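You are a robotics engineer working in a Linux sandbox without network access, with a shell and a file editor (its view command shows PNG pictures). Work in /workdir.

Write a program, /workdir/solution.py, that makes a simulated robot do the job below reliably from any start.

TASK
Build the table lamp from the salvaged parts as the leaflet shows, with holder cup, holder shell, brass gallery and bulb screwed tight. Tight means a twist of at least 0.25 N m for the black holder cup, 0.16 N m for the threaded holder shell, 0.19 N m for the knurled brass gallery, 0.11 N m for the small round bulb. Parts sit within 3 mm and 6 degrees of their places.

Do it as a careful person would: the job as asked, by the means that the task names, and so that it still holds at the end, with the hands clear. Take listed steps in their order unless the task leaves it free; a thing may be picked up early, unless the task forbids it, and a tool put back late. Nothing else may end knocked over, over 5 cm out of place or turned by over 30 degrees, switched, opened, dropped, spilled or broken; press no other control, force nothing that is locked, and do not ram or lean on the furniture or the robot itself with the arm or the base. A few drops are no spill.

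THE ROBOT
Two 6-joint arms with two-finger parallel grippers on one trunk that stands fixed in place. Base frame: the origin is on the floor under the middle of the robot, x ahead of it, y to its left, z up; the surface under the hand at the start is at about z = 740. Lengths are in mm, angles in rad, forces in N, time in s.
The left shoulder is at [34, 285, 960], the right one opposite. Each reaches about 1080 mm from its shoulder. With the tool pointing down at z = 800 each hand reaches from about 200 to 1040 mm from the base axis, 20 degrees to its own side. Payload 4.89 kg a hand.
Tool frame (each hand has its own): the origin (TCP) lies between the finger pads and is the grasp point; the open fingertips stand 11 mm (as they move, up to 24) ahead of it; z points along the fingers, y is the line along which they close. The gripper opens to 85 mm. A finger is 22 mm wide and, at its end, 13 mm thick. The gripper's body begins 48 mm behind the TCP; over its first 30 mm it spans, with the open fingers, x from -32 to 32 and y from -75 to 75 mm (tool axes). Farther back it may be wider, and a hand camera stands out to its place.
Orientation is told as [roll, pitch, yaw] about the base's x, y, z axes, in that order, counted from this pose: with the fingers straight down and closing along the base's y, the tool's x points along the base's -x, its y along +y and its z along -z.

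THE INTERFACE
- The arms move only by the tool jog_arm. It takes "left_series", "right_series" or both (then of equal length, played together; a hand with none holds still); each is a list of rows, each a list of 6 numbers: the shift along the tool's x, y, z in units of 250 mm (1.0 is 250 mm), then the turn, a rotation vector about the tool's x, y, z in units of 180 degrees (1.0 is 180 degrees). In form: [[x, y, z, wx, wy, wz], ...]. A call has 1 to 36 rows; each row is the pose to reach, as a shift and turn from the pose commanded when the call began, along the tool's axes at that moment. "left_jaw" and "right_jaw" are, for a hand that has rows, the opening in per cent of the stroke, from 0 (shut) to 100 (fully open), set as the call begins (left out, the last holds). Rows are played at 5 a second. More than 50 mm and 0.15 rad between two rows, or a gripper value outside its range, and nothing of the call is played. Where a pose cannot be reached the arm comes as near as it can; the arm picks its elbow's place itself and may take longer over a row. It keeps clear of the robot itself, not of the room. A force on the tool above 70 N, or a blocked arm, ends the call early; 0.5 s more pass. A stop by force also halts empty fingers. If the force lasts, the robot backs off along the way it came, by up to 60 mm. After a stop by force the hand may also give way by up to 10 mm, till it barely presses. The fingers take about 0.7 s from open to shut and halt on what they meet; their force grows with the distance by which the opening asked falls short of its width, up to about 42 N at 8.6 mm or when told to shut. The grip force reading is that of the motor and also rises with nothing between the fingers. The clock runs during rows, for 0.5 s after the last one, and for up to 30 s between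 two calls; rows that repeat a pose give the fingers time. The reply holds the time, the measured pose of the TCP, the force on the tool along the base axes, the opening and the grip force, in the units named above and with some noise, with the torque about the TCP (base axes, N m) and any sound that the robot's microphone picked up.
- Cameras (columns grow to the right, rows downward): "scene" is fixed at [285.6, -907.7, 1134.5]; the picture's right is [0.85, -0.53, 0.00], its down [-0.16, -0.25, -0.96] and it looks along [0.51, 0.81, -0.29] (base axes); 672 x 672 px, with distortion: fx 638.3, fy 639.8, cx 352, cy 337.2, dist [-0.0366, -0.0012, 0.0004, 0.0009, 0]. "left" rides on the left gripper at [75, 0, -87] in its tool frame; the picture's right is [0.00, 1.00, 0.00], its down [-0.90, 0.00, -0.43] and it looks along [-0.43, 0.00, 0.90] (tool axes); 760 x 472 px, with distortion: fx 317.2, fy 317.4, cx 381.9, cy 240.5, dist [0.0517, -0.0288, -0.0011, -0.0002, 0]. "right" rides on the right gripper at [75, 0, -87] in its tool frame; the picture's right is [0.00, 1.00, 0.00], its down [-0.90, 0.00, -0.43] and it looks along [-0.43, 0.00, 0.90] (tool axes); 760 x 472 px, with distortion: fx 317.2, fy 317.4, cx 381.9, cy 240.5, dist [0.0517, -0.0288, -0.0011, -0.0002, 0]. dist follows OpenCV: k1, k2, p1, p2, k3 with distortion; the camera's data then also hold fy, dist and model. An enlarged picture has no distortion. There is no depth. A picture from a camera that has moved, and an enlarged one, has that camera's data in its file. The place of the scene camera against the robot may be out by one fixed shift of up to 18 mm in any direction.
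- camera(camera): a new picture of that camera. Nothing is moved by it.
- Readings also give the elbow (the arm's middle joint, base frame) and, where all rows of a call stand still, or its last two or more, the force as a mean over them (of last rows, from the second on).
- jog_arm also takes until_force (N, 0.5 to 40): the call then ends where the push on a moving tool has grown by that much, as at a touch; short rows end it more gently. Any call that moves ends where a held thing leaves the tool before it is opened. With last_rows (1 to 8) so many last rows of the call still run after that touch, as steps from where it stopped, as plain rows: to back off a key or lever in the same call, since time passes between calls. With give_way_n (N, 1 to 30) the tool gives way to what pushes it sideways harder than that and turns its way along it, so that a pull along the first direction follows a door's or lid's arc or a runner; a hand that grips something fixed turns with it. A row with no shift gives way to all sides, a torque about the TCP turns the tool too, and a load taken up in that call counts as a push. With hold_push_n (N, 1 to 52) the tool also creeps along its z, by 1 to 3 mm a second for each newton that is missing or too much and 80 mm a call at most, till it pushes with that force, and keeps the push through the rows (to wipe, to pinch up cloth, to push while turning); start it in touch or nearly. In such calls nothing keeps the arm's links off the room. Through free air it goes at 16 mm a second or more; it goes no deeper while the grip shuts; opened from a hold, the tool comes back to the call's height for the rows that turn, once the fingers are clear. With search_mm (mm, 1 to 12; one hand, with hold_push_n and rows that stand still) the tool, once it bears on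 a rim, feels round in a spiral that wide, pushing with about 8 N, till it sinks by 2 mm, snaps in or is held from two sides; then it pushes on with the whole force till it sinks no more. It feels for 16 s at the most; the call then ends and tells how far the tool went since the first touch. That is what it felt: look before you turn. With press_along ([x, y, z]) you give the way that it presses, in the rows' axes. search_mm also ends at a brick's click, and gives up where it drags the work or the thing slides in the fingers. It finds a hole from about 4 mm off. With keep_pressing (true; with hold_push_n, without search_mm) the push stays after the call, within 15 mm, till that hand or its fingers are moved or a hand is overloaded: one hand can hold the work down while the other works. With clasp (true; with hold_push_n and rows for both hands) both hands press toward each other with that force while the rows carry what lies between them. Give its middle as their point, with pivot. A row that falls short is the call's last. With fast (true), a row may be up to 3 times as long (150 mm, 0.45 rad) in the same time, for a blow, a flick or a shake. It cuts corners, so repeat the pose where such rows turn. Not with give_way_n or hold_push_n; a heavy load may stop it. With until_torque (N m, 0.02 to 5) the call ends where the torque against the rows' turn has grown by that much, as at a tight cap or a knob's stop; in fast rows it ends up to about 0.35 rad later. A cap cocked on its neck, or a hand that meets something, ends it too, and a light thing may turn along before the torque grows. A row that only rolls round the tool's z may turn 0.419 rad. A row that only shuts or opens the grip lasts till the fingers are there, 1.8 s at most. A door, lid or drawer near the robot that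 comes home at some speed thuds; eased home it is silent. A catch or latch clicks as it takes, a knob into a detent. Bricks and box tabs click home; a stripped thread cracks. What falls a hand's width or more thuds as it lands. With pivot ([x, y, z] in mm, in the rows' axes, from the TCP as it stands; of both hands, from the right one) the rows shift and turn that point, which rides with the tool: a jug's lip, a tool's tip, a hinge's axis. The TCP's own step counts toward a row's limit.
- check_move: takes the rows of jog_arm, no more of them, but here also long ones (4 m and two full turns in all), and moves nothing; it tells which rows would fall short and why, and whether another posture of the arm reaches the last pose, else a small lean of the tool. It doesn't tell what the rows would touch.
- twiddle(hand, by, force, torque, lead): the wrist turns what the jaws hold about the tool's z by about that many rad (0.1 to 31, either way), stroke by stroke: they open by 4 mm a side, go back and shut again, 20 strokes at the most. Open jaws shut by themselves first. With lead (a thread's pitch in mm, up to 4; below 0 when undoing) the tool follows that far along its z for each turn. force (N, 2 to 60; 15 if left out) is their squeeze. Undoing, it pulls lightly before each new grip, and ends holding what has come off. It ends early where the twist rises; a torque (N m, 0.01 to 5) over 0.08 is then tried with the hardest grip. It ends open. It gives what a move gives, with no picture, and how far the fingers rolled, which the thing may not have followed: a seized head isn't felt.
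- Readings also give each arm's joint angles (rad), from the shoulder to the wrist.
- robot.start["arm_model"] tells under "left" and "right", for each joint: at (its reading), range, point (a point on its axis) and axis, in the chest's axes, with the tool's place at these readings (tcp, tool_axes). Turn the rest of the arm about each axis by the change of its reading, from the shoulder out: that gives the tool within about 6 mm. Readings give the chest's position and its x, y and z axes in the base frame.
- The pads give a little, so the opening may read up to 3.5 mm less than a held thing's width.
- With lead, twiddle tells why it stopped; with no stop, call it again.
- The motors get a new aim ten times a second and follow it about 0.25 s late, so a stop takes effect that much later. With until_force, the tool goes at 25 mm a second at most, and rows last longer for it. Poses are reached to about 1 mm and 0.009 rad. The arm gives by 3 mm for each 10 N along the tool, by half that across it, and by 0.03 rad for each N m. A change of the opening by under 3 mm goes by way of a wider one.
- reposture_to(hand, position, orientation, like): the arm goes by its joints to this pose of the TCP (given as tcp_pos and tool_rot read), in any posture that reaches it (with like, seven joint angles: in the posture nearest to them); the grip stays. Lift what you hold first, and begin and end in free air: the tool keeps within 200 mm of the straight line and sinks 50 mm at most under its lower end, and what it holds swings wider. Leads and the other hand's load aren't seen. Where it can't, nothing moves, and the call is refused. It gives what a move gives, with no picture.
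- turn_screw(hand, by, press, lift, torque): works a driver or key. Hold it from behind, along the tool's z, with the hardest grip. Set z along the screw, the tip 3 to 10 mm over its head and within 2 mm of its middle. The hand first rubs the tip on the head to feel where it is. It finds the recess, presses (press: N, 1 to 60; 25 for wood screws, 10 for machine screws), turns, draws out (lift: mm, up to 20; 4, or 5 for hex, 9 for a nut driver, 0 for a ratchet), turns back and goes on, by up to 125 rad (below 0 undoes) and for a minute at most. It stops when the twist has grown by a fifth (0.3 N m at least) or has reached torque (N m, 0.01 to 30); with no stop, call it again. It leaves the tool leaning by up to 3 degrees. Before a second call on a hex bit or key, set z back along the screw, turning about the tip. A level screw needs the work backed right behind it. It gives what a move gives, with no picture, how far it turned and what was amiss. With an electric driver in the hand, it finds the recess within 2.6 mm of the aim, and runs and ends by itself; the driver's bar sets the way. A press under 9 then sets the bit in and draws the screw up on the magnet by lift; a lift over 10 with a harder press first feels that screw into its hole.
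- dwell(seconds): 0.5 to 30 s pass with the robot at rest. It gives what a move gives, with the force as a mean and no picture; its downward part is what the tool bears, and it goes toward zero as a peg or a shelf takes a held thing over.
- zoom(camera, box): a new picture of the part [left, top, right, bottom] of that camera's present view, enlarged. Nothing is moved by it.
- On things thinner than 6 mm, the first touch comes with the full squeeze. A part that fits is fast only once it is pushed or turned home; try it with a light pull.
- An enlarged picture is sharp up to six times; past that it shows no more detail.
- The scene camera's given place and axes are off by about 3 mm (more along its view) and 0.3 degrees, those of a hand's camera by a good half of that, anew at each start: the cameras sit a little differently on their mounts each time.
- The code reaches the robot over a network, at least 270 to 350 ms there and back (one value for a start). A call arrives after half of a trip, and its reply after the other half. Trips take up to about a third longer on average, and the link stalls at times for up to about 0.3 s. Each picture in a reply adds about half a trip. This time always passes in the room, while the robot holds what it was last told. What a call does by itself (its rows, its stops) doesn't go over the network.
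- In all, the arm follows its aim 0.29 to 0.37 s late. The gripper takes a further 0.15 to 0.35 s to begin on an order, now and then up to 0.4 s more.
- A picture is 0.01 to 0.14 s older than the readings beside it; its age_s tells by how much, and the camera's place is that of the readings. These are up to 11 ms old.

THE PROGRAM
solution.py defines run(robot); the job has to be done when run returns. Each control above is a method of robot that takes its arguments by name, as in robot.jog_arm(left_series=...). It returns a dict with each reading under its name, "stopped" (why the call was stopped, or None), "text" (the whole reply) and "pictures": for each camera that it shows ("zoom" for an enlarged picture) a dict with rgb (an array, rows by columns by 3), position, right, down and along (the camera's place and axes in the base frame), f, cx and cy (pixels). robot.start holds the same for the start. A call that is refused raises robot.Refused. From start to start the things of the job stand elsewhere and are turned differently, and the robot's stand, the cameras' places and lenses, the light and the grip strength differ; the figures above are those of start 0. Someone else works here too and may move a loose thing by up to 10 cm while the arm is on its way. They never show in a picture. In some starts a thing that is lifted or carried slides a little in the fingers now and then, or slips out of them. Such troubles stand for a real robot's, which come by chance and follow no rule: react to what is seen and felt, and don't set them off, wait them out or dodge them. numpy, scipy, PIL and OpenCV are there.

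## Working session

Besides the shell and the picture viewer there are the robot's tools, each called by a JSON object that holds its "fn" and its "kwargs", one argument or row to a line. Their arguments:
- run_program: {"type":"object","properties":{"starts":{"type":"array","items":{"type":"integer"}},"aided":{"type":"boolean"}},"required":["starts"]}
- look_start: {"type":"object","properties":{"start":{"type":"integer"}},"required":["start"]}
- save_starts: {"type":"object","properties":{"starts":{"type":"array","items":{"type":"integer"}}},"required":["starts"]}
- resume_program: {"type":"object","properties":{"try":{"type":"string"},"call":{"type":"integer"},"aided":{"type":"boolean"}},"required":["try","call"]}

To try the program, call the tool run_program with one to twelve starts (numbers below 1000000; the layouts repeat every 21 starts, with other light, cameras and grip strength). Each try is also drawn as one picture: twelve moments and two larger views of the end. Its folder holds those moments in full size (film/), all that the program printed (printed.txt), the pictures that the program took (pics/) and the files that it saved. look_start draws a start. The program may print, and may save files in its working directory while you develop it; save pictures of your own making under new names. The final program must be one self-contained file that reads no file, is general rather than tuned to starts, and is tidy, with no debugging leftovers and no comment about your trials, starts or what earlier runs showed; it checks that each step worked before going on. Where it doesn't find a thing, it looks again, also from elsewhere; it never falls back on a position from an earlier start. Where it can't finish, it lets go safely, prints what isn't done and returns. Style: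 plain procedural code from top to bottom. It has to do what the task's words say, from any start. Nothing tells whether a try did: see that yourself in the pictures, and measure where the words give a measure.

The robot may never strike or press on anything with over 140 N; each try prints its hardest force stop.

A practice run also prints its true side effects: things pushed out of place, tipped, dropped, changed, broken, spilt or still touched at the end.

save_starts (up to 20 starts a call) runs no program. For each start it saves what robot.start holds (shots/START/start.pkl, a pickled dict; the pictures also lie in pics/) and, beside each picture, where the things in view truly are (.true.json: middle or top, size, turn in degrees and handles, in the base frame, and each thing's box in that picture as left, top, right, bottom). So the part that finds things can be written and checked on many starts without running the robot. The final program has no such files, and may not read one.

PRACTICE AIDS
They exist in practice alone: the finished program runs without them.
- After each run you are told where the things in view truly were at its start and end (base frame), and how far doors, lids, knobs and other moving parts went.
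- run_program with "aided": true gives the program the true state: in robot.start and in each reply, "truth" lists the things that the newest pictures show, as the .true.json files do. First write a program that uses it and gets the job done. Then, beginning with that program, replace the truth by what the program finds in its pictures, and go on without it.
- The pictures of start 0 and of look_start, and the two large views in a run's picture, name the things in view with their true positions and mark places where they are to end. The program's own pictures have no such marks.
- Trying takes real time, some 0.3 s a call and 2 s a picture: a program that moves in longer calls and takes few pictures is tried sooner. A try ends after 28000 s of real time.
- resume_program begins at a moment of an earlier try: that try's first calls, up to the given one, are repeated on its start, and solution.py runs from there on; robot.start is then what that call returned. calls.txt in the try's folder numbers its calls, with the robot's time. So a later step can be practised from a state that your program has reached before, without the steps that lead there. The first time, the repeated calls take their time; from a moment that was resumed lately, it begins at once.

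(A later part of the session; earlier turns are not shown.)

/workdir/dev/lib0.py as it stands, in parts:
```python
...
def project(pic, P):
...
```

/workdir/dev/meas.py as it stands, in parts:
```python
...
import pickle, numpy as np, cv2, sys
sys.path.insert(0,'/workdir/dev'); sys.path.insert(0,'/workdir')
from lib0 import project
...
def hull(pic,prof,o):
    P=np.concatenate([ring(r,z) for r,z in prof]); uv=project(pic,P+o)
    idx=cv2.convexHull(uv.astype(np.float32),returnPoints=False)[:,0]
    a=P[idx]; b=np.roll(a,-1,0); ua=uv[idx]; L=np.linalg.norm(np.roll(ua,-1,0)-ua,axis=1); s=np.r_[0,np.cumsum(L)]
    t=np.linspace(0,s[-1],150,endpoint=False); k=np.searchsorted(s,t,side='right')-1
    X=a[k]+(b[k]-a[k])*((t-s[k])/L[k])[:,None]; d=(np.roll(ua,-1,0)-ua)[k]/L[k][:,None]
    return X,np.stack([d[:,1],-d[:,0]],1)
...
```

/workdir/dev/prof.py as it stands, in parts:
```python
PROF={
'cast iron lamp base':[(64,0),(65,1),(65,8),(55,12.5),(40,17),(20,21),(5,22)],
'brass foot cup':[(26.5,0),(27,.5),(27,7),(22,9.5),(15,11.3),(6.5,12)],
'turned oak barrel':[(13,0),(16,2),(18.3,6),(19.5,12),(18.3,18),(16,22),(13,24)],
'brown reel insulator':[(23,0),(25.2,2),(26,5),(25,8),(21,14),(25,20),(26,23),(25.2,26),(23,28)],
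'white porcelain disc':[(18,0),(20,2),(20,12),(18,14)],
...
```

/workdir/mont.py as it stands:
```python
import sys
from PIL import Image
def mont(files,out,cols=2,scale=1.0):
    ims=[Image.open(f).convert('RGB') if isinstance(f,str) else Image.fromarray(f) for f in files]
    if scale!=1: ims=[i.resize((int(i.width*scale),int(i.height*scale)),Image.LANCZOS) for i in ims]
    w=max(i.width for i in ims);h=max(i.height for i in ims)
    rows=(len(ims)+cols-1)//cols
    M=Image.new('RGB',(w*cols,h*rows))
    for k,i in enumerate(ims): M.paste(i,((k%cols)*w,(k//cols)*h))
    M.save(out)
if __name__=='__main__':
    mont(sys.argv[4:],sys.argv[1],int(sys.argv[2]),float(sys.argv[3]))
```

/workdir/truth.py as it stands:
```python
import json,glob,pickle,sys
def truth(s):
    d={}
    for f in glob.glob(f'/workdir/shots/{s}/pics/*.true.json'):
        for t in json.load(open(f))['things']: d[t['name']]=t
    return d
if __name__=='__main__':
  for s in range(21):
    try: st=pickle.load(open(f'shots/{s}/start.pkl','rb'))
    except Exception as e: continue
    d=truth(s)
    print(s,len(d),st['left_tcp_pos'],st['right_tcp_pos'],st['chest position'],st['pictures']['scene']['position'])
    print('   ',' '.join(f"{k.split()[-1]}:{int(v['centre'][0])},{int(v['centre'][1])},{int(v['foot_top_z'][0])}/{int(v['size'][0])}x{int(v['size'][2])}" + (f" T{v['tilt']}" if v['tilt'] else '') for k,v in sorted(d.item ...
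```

View /workdir/start0/pics/000_scene.png

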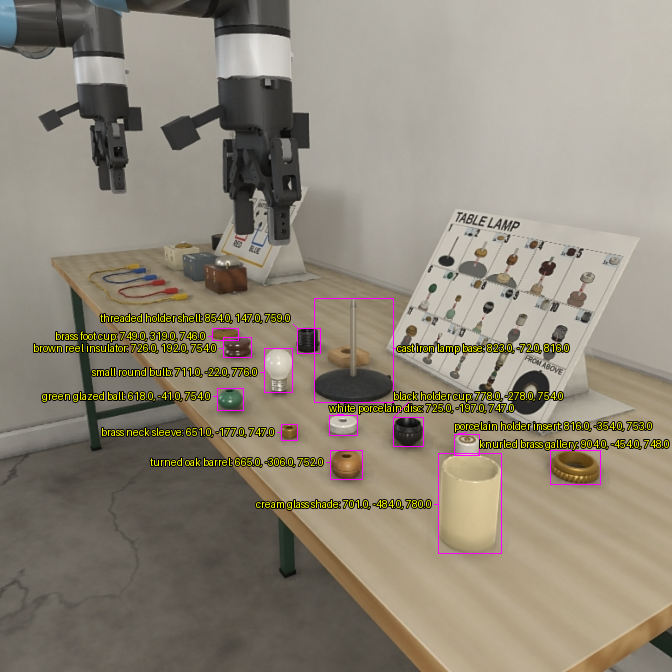

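```bash
cd /workdir && python3 truth.py; python3 - <<'E'
import pickle
from mont import mont
o=pickle.load(open('data/survey_0.pkl','rb'))
mont([p['rgb'] for p in o if True][:4]+[p['rgb'] for p in o][5:9],'/tmp/a.png',2,1)
print(o[0].keys()); print({k:v for k,v in o[0].items() if k not in('rgb','truth')}); print(o[0]['truth'][:3])
E
```

```text
0 13 [526.1, 193.3, 1063.7] [581.5, -265.3, 1039.6] [-0.1, -0.1, 959.9] [ 285.6 -907.7 1134.5]
    cup:778,-278,740/41x29 cup:749,319,740/54x12 sleeve:651,-177,740/22x14 insulator:726,192,740/52x28 base:823,-72,740/130x152 shade:701,-484,740/58x80 ball:618,-41,740/39x28 gallery:904,-454,740/58x17 insert:816,-354,740/30x26 bulb:711,-22,740/45x72 shell:854,147,740/46x38 barrel:665,-306,740/39x24 disc:725,-197,740/40x14
1 15 [574.6, 209.9, 1033.5] [689.3, -341.6, 1034.6] [0.0, -0.1, 960.2] [ 132.4  396.5 1175. ]
    cup:876,-246,740/41x29 cup:791,65,740/54x12 sleeve:873,129,740/22x14 insulator:684,-36,740/52x28 base:838,-111,740/130x152 shade:681,-481,740/58x80 ball:693,126,740/39x28 gallery:687,-367,740/58x17 leaflet:1078,-248,740/420x265 insert:635,-257,740/30x26 bulb:827,194,740/45x72 shell:662,59,740/46x38 barrel:665,-163,740/39x24 disc:785,-298,740/40x14 stand:880,40,740/56x22
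2 13 [546.7, 124.0, 1029.8] [653.8, -381.0, 1064.0] [-0.1, 0.1, 960.0] [  312.7 -1257.9  1345.5]
    cup:737,-285,740/41x29 cup:602,-87,740/54x12 sleeve:710,-172,740/22x14 insulator:828,136,740/52x28 base:840,-153,740/130x152 shade:630,-261,740/58x80 ball:688,-36,740/39x28 gallery:742,-547,740/58x17 insert:660,-403,740/30x26 bulb:719,42,740/45x72 shell:707,196,740/46x38 barrel:844,-507,740/39x24 disc:857,-417,740/40x14
3 14 [669.7, 245.3, 1042.1] [662.1, -412.3, 1071.7] [-0.0, 0.1, 960.1] [ 138.5 -743.1 1224.7]
    cup:591,-124,740/41x29 cup:762,83,740/54x12 sleeve:609,-25,740/22x14 insulator:889,197,740/52x28 base:718,-187,740/130x152 shade:663,-382,740/58x80 ball:876,-158,740/39x28 gallery:790,-365,740/58x17 insert:757,-449,740/30x26 bulb:716,-22,740/45x72 shell:737,196,740/46x38 barrel:767,-518,740/39x24 disc:860,-278,740/40x14 stand:880,-10,740/56x22
4 13 [524.3, 285.1, 1085.3] [660.3, -314.8, 1006.6] [0.0, 0.1, 959.9] [ -93.8 -908.5 1205.7]
    cup:742,-272,740/41x29 cup:791,132,740/54x12 sleeve:689,224,740/22x14 insulator:859,3,740/52x28 base:731,-30,740/130x152 shade:833,-168,740/58x80 ball:610,-105,740/39x28 gallery:864,-357,740/58x17 insert:848,-250,740/30x26 bulb:824,262,740/45x72 shell:663,380,740/46x38 barrel:682,107,740/39x24 disc:775,-408,740/40x14
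5 14 [584.5, 378.0, 993.0] [554.9, -80.3, 984.6] [0.1, 0.2, 960.1] [ 592.2 -799.2 1111.1]
    cup:916,-78,740/41x29 cup:851,322,740/54x12 sleeve:692,324,740/22x14 insulator:634,414,740/52x28 base:854,57,740/130x152 shade:709,-308,740/58x80 ball:738,71,740/39x28 gallery:818,-93,740/58x17 insert:597,-18,740/30x26 bulb:693,253,740/45x72 shell:675,146,740/46x38 barrel:841,-173,740/39x24 disc:667,-149,740/40x14 stand:880,190,740/56x22
6 14 [601.8, 186.3, 1004.1] [502.3, -248.8, 1037.8] [0.0, -0.1, 960.1] [ 305.5 -843.5 1074.6]
    cup:758,-196,740/41x29 cup:694,335,740/54x12 sleeve:916,-92,740/22x14 insulator:707,220,740/52x28 base:728,-23,740/130x152 shade:852,-243,740/58x80 ball:994,-60,740/39x28 gallery:888,-373,740/58x17 insert:721,-486,740/30x26 bulb:863,54,740/45x72 shell:806,157,740/46x38 barrel:710,-373,740/39x24 disc:662,-190,740/40x14 stand:930,90,740/56x22
7 13 [526.0, 356.5, 1016.4] [586.8, -149.2, 1000.4] [-0.1, 0.1, 960.0] [ 797.2  897.7 1174. ]
    cup:793,-308,740/41x29 cup:749,244,740/54x12 sleeve:729,-43,740/22x14 insulator:892,435,740/52x28 base:856,96,740/130x152 shade:928,-85,740/58x80 ball:1025,-69,740/39x28 gallery:790,-177,740/58x17 insert:861,-229,740/30x26 bulb:927,258,740/45x72 shell:735,363,740/46x38 barrel:704,-227,740/39x24 disc:1024,24,740/40x14
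8 13 [575.5, 351.5, 1080.3] [594.4, -220.3, 995.6] [0.1, 0.0, 960.1] [ 469.2 1112.3 1287. ]
    cup:882,-88,740/41x29 cup:735,292,740/54x12 sleeve:938,23,740/22x14 insulator:923,282,740/52x28 base:761,-30,740/130x152 shade:790,-181,740/58x80 ball:650,-4,740/39x28 gallery:639,-398,740/58x17 insert:618,-243,740/30x26 bulb:944,186,740/45x72 shell:783,97,740/46x38 barrel:704,-155,740/39x24 disc:616,85,740/40x14
9 13 [544.1, 406.1, 1028.8] [543.9, -134.7, 1062.1] [-0.1, 0.2, 960.2] [ 213.8 1516.8 1428. ]
    cup:866,88,740/41x29 cup:847,1,740/54x12 sleeve:657,-30,740/22x14 insulator:696,317,740/52x28 base:695,155,740/130x152 shade:611,-172,740/58x80 ball:567,106,740/39x28 gallery:760,-137,740/58x17 insert:565,-6,740/30x26 bulb:605,276,740/45x72 shell:800,436,740/46x38 barrel:713,-237,740/39x24 disc:684,-351,740/40x14
10 13 [523.6, 310.3, 998.7] [584.6, -229.7, 1090.4] [0.3, -0.1, 959.8] [ 273.9 -575.8 1195.5]
    cup:914,-86,740/41x29 cup:652,117,740/54x12 sleeve:888,314,740/22x14 insulator:835,185,740/52x28 base:823,47,740/130x152 shade:890,-278,740/58x80 ball:739,245,740/39x28 gallery:695,-19,740/58x17 insert:718,-245,740/30x26 bulb:966,92,740/45x72 shell:680,355,740/46x38 barrel:680,-168,740/39x24 disc:807,-301,740/40x14
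11 14 [668.2, 253.0, 1020.3] [648.4, -309.0, 1021.3] [0.1, -0.2, 959.9] [  72.9  491.9 1081.9]
    cup:858,-249,740/41x29 cup:649,241,740/54x12 sleeve:608,43,740/22x14 insulator:710,125,740/52x28 base:795,-39,740/130x152 shade:761,-392,740/58x80 ball:631,143,740/39x28 gallery:717,-268,740/58x17 insert:633,-231,740/30x26 bulb:885,193,740/45x72 shell:763,266,740/46x38 barrel:679,-383,740/39x24 disc:664,-154,740/40x14 stand:880,90,740/56x22
12 14 [660.7, 245.3, 1074.2] [524.1, -198.5, 1015.7] [0.0, -0.3, 960.0] [ 157.4 -833.7 1069.1]
    cup:698,-3,740/41x29 cup:974,221,740/54x12 sleeve:813,132,740/22x14 insulator:710,343,740/52x28 base:750,-246,740/130x152 shade:879,-30,740/58x80 ball:739,99,740/39x28 gallery:698,-392,740/58x17 insert:916,-196,740/30x26 bulb:725,-86,740/45x72 shell:804,226,740/46x38 barrel:896,-503,740/39x24 disc:938,-370,740/40x14 stand:930,90,740/56x22
13 14 [535.7, 165.5, 1074.9] [596.0, -256.0, 1045.4] [0.0, -0.1, 960.0] [ 166.8  629.9 1131.9]
    cup:619,-303,740/41x29 cup:578,-194,740/54x12 sleeve:604,47,740/22x14 insulator:824,-62,740/52x28 base:692,-70,740/130x152 shade:737,-229,740/58x80 ball:751,147,740/39x28 gallery:672,-435,740/58x17 insert:653,-174,740/30x26 bulb:823,197,740/45x72 shell:793,319,740/46x38 barrel:896,-204,740/39x24 disc:627,107,740/40x14 stand:830,90,740/56x22
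14 13 [682.6, 413.2, 1054.6] [720.1, -290.3, 1002.7] [-0.1, 0.0, 959.7] [ 426.6  821.2 1107.1]
    cup:642,-98,740/41x29 cup:703,227,740/54x12 sleeve:756,82,740/22x14 insulator:607,28,740/52x28 base:757,-26,740/130x152 shade:898,-134,740/58x80 ball:819,312,740/39x28 gallery:688,-246,740/58x17 insert:637,-396,740/30x26 bulb:739,341,740/45x72 shell:623,174,740/46x38 barrel:777,-193,740/39x24 disc:909,2,740/40x14
15 13 [546.2, 369.3, 1005.6] [628.4, -225.9, 1056.6] [0.0, -0.1, 960.0] [ 478.8  882.8 1058.9]
    cup:835,-38,740/41x29 cup:771,132,740/54x12 sleeve:872,210,740/22x14 insulator:694,357,740/52x28 base:721,-15,740/130x152 shade:919,-265,740/58x80 ball:852,81,740/39x28 gallery:808,-341,740/58x17 insert:721,-266,740/30x26 bulb:858,153,740/45x72 shell:734,220,740/46x38 barrel:939,-145,740/39x24 disc:909,-55,740/40x14
16 13 [605.2, 324.0, 1063.5] [637.3, -210.8, 1027.2] [0.1, -0.0, 960.0] [ 165.6  545.1 1089.3]
    cup:738,-65,740/41x29 cup:871,288,740/54x12 sleeve:931,223,740/22x14 insulator:746,68,740/52x28 base:881,-97,740/130x152 shade:854,-537,740/58x80 ball:808,181,740/39x28 gallery:970,-256,740/58x17 insert:1091,-368,740/30x26 bulb:982,134,740/45x72 shell:733,253,740/46x38 barrel:795,-427,740/39x24 disc:791,-310,740/40x14
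17 14 [634.6, 287.1, 1006.1] [590.0, -309.4, 1030.9] [0.2, 0.1, 959.9] [ 193.8 -640.1 1232.7]
    cup:924,-218,740/41x29 cup:711,278,740/54x12 sleeve:804,154,740/22x14 insulator:776,4,740/52x28 base:766,-179,740/130x152 shade:869,-342,740/58x80 ball:678,97,740/39x28 gallery:740,-433,740/58x17 insert:727,-311,740/30x26 bulb:937,68,740/45x72 shell:864,338,740/46x38 barrel:664,-388,740/39x24 disc:1037,-355,740/40x14 stand:895,51,740/56x22
18 13 [537.0, 160.9, 1077.6] [567.4, -305.4, 1081.6] [-0.1, -0.0, 960.0] [ 353.4  638.7 1076.6]
    cup:716,-303,740/41x29 cup:741,38,740/54x12 sleeve:838,10,740/22x14 insulator:834,162,740/52x28 base:795,-144,740/130x152 shade:966,-426,740/58x80 ball:888,4,740/39x28 gallery:868,-417,740/58x17 insert:741,-510,740/30x26 bulb:1029,-107,740/45x72 shell:780,278,740/46x38 barrel:839,-299,740/39x24 disc:781,-445,740/40x14
19 14 [595.0, 176.9, 988.6] [513.9, -223.7, 998.3] [-0.1, -0.1, 959.9] [ 233.7  484.3 1224.8]
    cup:864,-265,740/41x29 cup:674,-245,740/54x12 sleeve:991,140,740/22x14 insulator:870,-68,740/52x28 base:696,-45,740/130x152 shade:885,-174,740/58x80 ball:805,71,740/39x28 gallery:780,-335,740/58x17 insert:737,-173,740/30x26 bulb:701,71,740/45x72 shell:862,228,740/46x38 barrel:947,-57,740/39x24 disc:749,-462,740/40x14 stand:930,90,740/56x22
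20 14 [558.5, 244.4, 1012.4] [521.7, -205.1, 1082.4] [0.0, 0.0, 960.1] [ 144.  -764.9 1091.1]
    cup:589,-199,740/41x29 cup:589,44,740/54x12 sleeve:573,230,740/22x14 insulator:747,153,740/52x28 base:702,-142,740/130x152 shade:872,-132,740/58x80 ball:867,-50,740/39x28 gallery:866,-335,740/58x17 insert:845,-260,740/30x26 bulb:778,-26,740/45x72 shell:801,246,740/46x38 barrel:751,-331,740/39x24 disc:671,50,740/40x14 stand:830,90,740/56x22
dict_keys(['position', 'right', 'down', 'along', 'f', 'cx', 'cy', 'fy', 'dist', 'model', 'age_s', 'rgb', 'hand', 'pose', 'truth', 'joints'])
{'position': array([ 541.6,  353.1, 1137.9]), 'right': array([ 0.0015,  1.    , -0.0013]), 'down': array([ 9.029e-01, -9.000e-04,  4.300e-01]), 'along': array([ 0.43  , -0.0017, -0.9029]), 'f': 317.2, 'cx': 381.9, 'cy': 240.5, 'fy': 317.4, 'dist': array([ 0.0517, -0.0288, -0.0011, -0.0002,  0.    ]), 'model': 'radial', 'age_s': 0.053, 'hand': 'left', 'pose': (array([ 617.5,  352.8, 1049.5]), array([[-1.,  0.,  0.],
       [ 0.,  1.,  0.],
       [ 0.,  0., -1.]])), 'joints': [-0.12, 0.15, 0.0, 1.649, 1.799, 1.571, -0.122]}
[{'name': 'cast iron lamp base', 'centre': [823.0, -72.0, 816.0], 'size': [130.0, 134.0, 152.0], 'yaw': -95.0, 'tilt': 0, 'foot_top_z': [740.0, 892.0]}, {'name': 'brass foot cup', 'centre': [749.0, 319.0, 746.0], 'size': [54.0, 54.0, 12.0], 'yaw': 39.0, 'tilt': 0, 'foot_top_z': [740.0, 752.0]}, {'name': 'turned oak barrel', 'centre': [665.0, -306.0, 752.0], 'size': [39.0, 39.0, 24.0], 'yaw': 100.0, 'tilt': 0, 'foot_top_z': [740.0, 764.0]}]
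```

View /tmp/a.png

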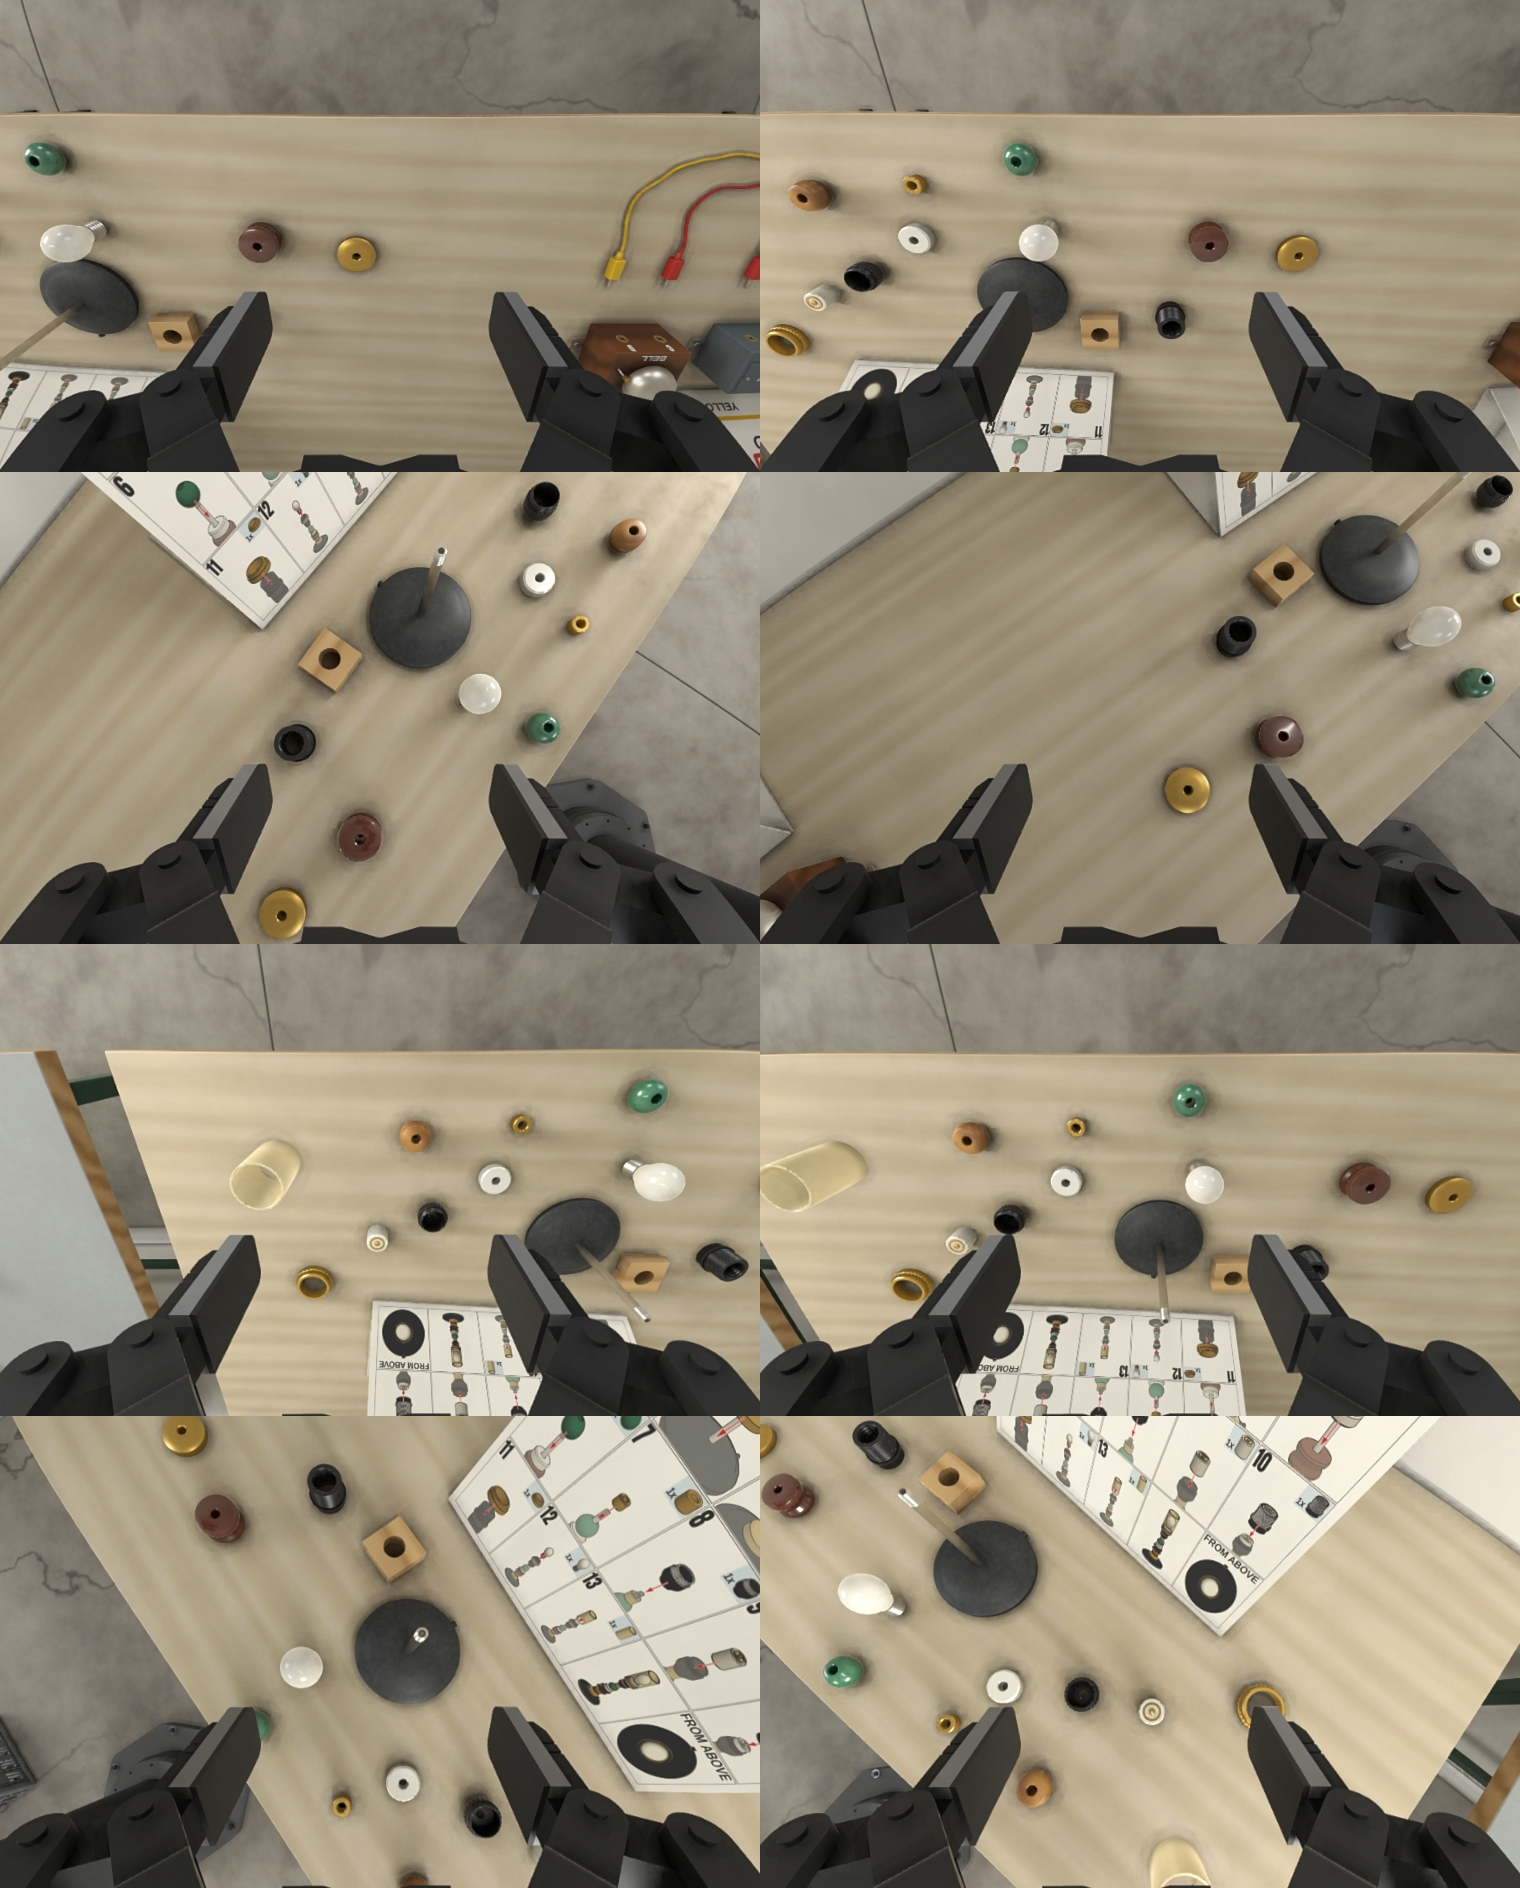

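```bash
cd /workdir && python3 - <<'E'
import pickle, numpy as np
np.set_printoptions(precision=3,suppress=True,linewidth=200)
for s in (0,5):
    st=pickle.load(open(f'shots/{s}/start.pkl','rb'))
    print([k for k in st])
    for h in ('left','right'):
        m=st['arm_model'][h]
        print(h, {k:(v if k!='joints' else None) for k,v in m.items()})
        for j in m['joints']: print('  ',j)
    break
print(st['text'][:1500] if 'text' in st else '')
E
cat runs/010_start0/calls.txt | tail -5; ls runs/010_start0 runs/010_start0/film
```

```text
['stopped', 'text', 'time_s', 'left_tcp_pos', 'left_tool_rot', 'left_force', 'left_torque', 'left_finger_gap', 'left_gripper_force', 'left_joint angles', 'left_elbow', 'right_tcp_pos', 'right_tool_rot', 'right_force', 'right_torque', 'right_finger_gap', 'right_gripper_force', 'right_joint angles', 'right_elbow', 'chest position', 'chest axes', 'pictures', 'arm_model']
left {'at': [0.19059, 0.0391, 0.0, 1.73433, 1.77343, 1.5708, 0.19042], 'range': [[-2.96706, 2.96706], [-1.65806, 1.95477], [0.0, 0.0], [0.03491, 2.86234], [-1.15192, 4.76475], [-2.96706, 2.96706], [-3.05433, 3.05433]], 'point': [[60.0, 420.0, 0.0], [33.9, 284.5, 0.0], [33.9, 284.5, 0.0], [75.0, 410.0, 424.7], [452.0, 337.2, 345.8], [427.9, 212.5, 345.8], [526.1, 193.6, 245.8]], 'axis': [[0.0, 0.0, -1.0], [0.1895, 0.9819, 0.0], [0.0, 0.0, 0.0], [0.1895, 0.9819, 0.0], [-0.1895, -0.9819, 0.0], [0.9819, -0.1895, 0.0], [0.0, 0.0, 1.0]], 'slides': [False, False, False, False, False, False, False], 'tcp': [526.1, 193.5, 103.7], 'tool_axes': [[-1.0, 0.0002, 0.0], [0.0002, 1.0, 0.0], [0.0, 0.0, -1.0]]}
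408 897.8 s camera
409 899.8 s jog_arm
410 901.4 s jog_arm
411 905.0 s jog_arm
412 905.4 s zoom
runs/010_start0:
calls.txt
film
film.png
pics
printed.txt
solution.py

runs/010_start0/film:
00_376s.png
01_531s.png
02_557s.png
03_569s.png
04_622s.png
05_656s.png
06_705s.png
07_743s.png
08_802s.png
09_825s.png
10_881s.png
11_906s.pngTraceback (most recent call last):
  File "<stdin>", line 9, in <module>
KeyError: 'joints'
```

```bash
cd /workdir && python3 - <<'E'
from mont import mont
mont([f'shots/{s}/pics/000_scene.png' for s in range(21) if s not in (0,)],'/tmp/a.png',5,0.58)
E
ls shots/1/pics
```

```text
000_left.json
000_left.png
000_left.true.json
000_right.json
000_right.png
000_right.true.json
000_scene.json
000_scene.png
000_scene.true.json
```

View /tmp/a.png

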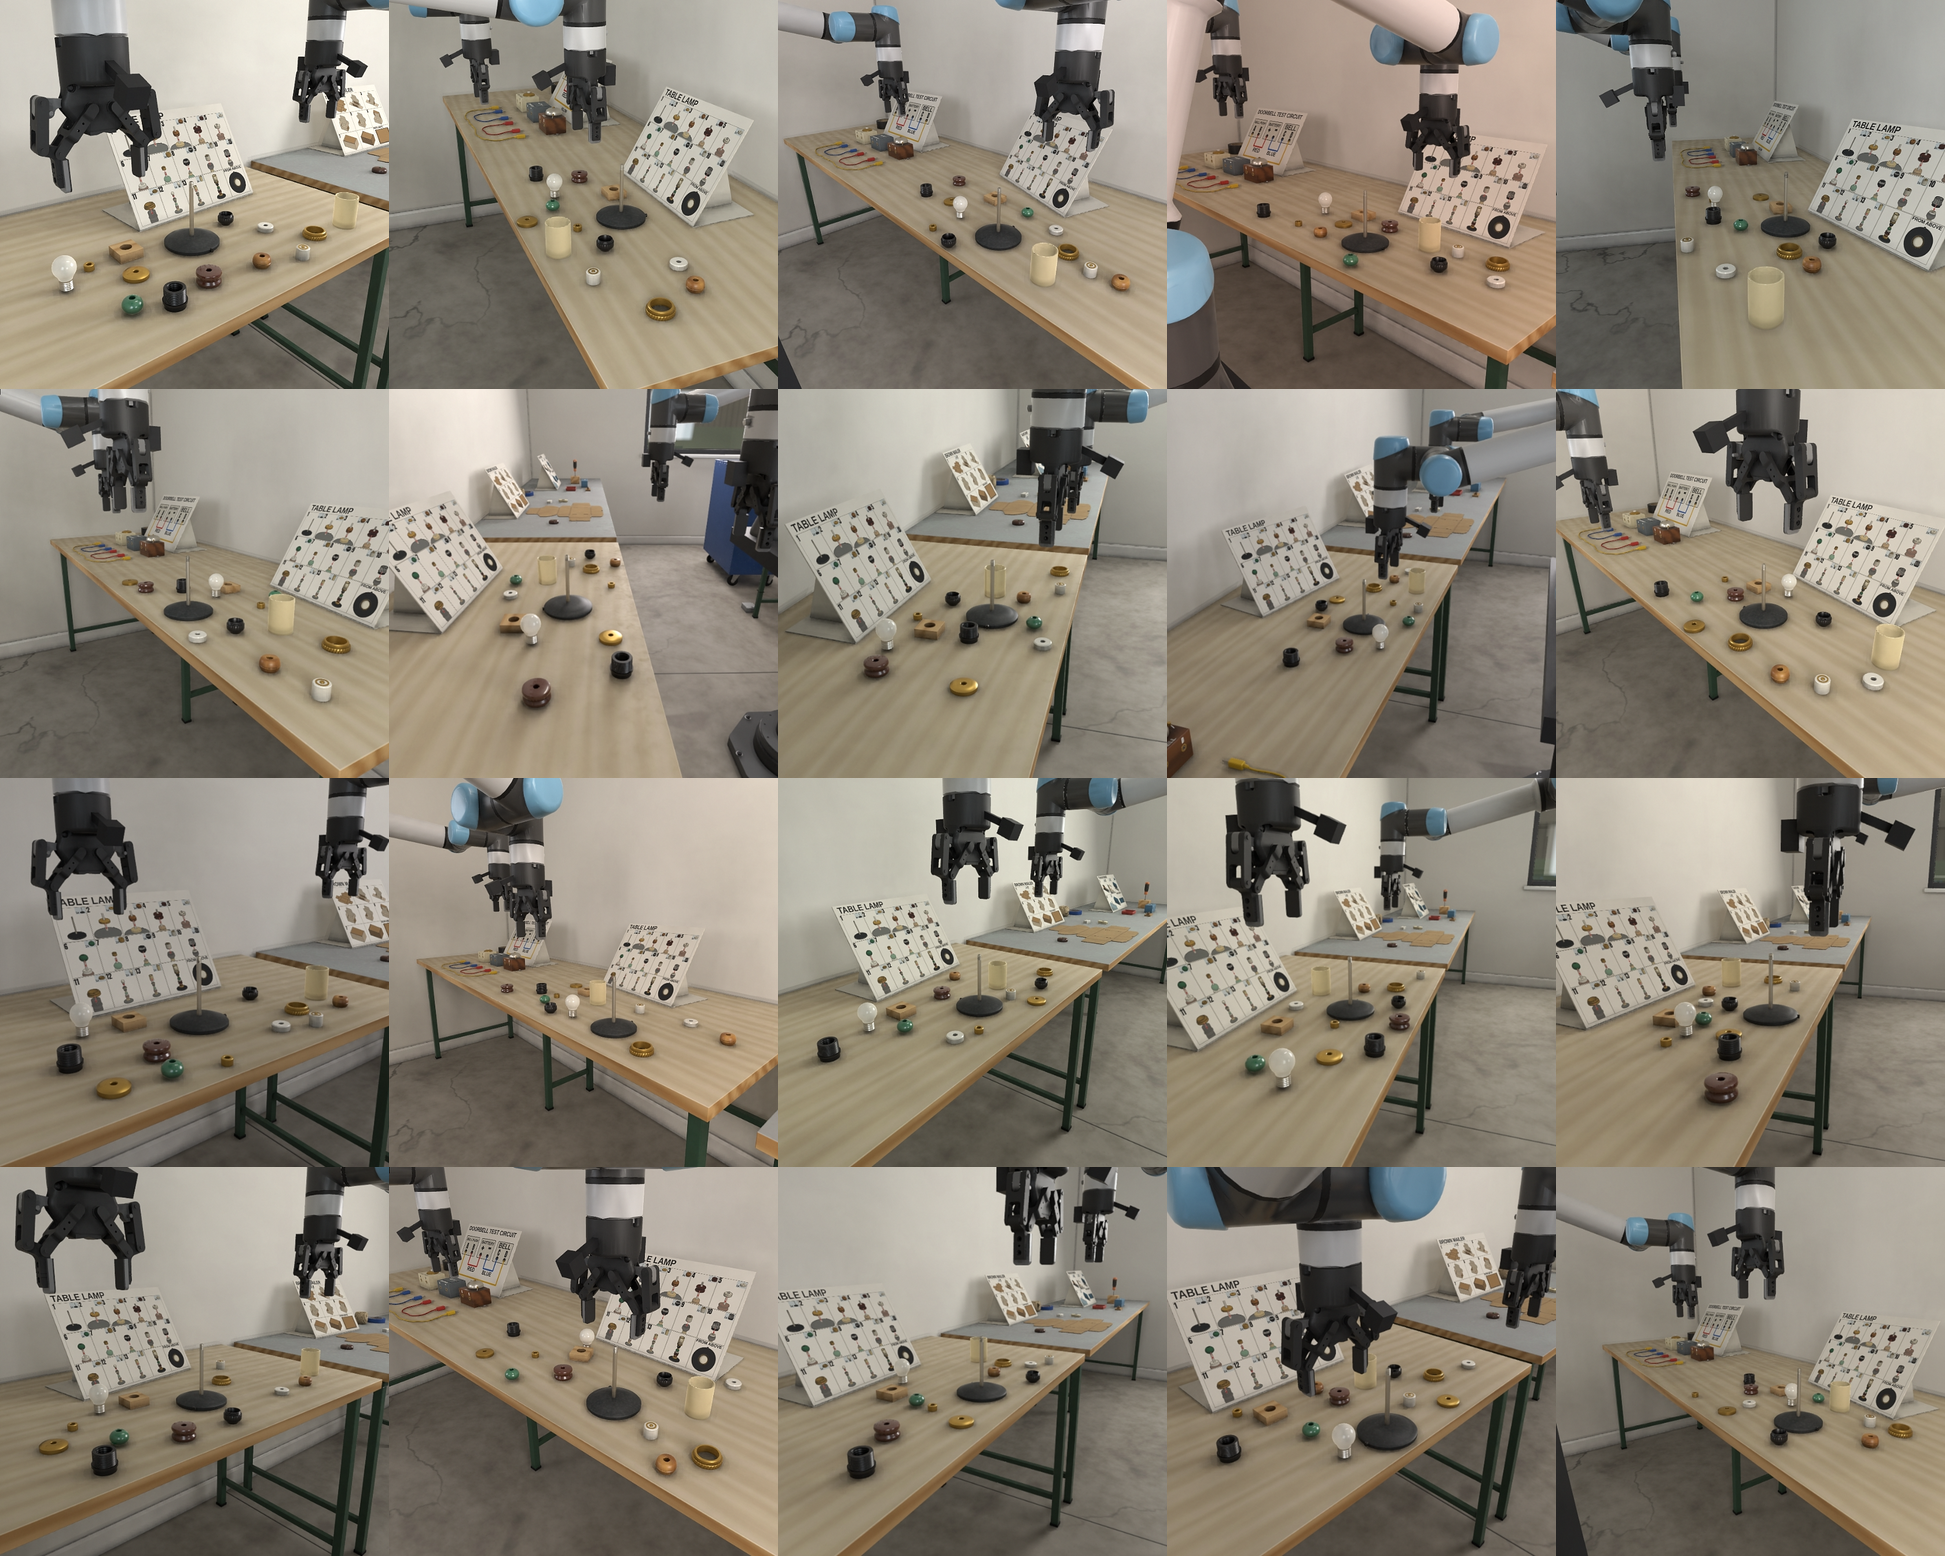

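```bash
cd /workdir && cat > dev/colstat.py <<'E'
import pickle, numpy as np, cv2, sys, glob
sys.path.insert(0,'/workdir/dev'); sys.path.insert(0,'/workdir')
from meas import *
import matplotlib; matplotlib.use('Agg'); import matplotlib.pyplot as plt
def feats(pic):
    im=np.log(pic['rgb'].astype(np.float32)+8)
    return np.dstack([im.mean(2),im[...,0]-im[...,1],im[...,1]-im[...,2]])
D={}; T=[]
for f in sorted(glob.glob('data/survey_*.pkl')):
    for k,pic in enumerate(pickle.load(open(f,'rb'))):
        if k%5==4: continue
        F=feats(pic); ok=np.ones(F.shape[:2],bool); ok[285:,:275]=0; ok[285:,485:]=0; ok[450:]=0
        g=np.mgrid[700:950:10,-500:450:10].reshape(2,-1).T; P=np.c_[g,0*g[:,0]+740]
        P=P[(P-pic['position'])@pic['along']/np.linalg.norm(P-pic['position'],axis=1)>.6]
        uv=project(pic,P).round().astype(int); m=(uv[:,0]>=0)&(uv[:,0]<760)&(uv[:,1]>=0)&(uv[:,1]<472); uv=uv[m]; uv=uv[ok[uv[:,1],uv[:,0]]]
        tab=np.median(F[uv[:,1],uv[:,0]],0); T.append(tab); D.setdefault('table',[]).append((F[uv[:,1],uv[:,0]]-tab)[::10])
        for t in pic['truth']:
            if t['name'] not in PROF: continue
            c=np.array(t['centre'][:2]+[740.]); d=c-pic['position']
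            if d@pic['along']/np.linalg.norm(d)<.65: continue
            X,n=hull(pic,PROF[t['name']],c); u=project(pic,X+c); u=u.mean(0)+(u-u.mean(0))*.8
            m=np.zeros(F.shape[:2],np.uint8); cv2.fillConvexPoly(m,u.round().astype(np.int32),1)
            v=F[(m>0)&ok]-tab
            if len(v): D.setdefault(t['name'],[]).append(v[np.random.randint(len(v),size=60)])
T=np.array(T); print('table',T.mean(0),T.min(0),T.max(0))
fig,ax=plt.subplots(4,7,figsize=(21,12))
for i,(k,v) in enumerate(D.items()):
    v=np.concatenate(v); print(f'{k:26s}',np.percentile(v,[10,50,90],axis=0).T.round(2).tolist())
    a=ax[(i//7)*2,i%7]; a.plot(v[:,2],v[:,1],',',alpha=.7); a.set_xlim(-.5,1.2); a.set_ylim(-.9,.7); a.set_title(k+' a vs b'); a.grid()
    a=ax[(i//7)*2+1,i%7]; a.plot(v[:,2],v[:,0],',',alpha=.7); a.set_xlim(-.5,1.2); a.set_ylim(-2.6,.6); a.set_title('L vs b'); a.grid()
plt.tight_layout(); plt.savefig('/tmp/a.png',dpi=80)
E
python3 dev/colstat.py
```

```text
Traceback (most recent call last):
  File "/workdir/dev/colstat.py", line 4, in <module>
    import matplotlib; matplotlib.use('Agg'); import matplotlib.pyplot as plt
    ^^^^^^^^^^^^^^^^^
ModuleNotFoundError: No module named 'matplotlib'
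```

```bash
cd /workdir && python3 - <<'E'
s=open('dev/colstat.py').read()
s=s.replace("import matplotlib; matplotlib.use('Agg'); import matplotlib.pyplot as plt\n","")
s=s[:s.index('fig,ax')]+'''
ims=[]
for i,(k,v) in enumerate(D.items()):
    v=np.concatenate(v); print(f'{k:26s}',np.percentile(v,[10,50,90],axis=0).T.round(2).tolist())
    im=np.full((480,260,3),255,np.uint8)
    for b in (0,.5,1): cv2.line(im,(int((b+.5)*150),0),(int((b+.5)*150),479),(200,200,200))
    for y in (105,330,330+50,330+100): cv2.line(im,(0,y),(259,y),(200,200,200))
    x=((v[:,2]+.5)*150).astype(int).clip(0,259); im[(105-v[:,1]*150).astype(int).clip(0,239),x]=(0,0,200); im[(330-v[:,0]*50).astype(int).clip(240,479),x]=(200,0,0)
    cv2.putText(im,k,(2,252),0,.45,(0,0,0)); ims.append(im)
mont(ims,'/tmp/a.png',7,1)
'''
open('dev/colstat.py','w').write(s)
E
python3 dev/colstat.py
```

```text
table [5.   0.09 0.18] [4.82 0.05 0.15] [5.19 0.15 0.21]
table                      [[-0.63, 0.0, 0.1], [-0.02, 0.0, 0.02], [-0.05, 0.0, 0.02]]
cast iron lamp base        [[-1.03, -0.88, -0.62], [-0.1, -0.08, -0.06], [-0.17, -0.15, -0.13]]
brass foot cup             [[-0.51, -0.34, -0.07], [0.12, 0.15, 0.16], [0.43, 0.49, 0.52]]
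brown reel insulator       [[-1.0, -0.73, -0.54], [0.16, 0.25, 0.35], [-0.08, -0.03, 0.06]]
green glazed ball          [[-0.82, -0.48, -0.17], [-0.51, -0.41, -0.27], [-0.02, 0.06, 0.12]]
small round bulb           [[0.15, 0.28, 0.4], [-0.06, -0.05, -0.03], [-0.12, -0.11, -0.08]]
turned oak barrel          [[-0.87, -0.4, -0.17], [0.18, 0.23, 0.29], [0.17, 0.28, 0.35]]
white porcelain disc       [[-0.22, 0.28, 0.37], [-0.06, -0.06, -0.04], [-0.12, -0.11, -0.08]]
brass neck sleeve          [[-1.31, -0.48, -0.06], [0.09, 0.14, 0.23], [0.28, 0.45, 0.76]]
black holder cup           [[-2.6, -1.59, -0.95], [-0.09, -0.05, 0.01], [-0.19, -0.12, -0.04]]
threaded holder shell      [[-2.37, -1.23, -0.72], [-0.08, -0.05, 0.02], [-0.18, -0.13, -0.02]]
porcelain holder insert    [[-0.23, 0.06, 0.29], [-0.05, -0.03, 0.06], [-0.1, -0.05, 0.15]]
cream glass shade          [[-0.07, 0.07, 0.19], [-0.0, 0.01, 0.02], [0.03, 0.08, 0.11]]
knurled brass gallery      [[-1.12, -0.73, -0.2], [-0.0, 0.12, 0.21], [-0.02, 0.36, 0.65]]
```

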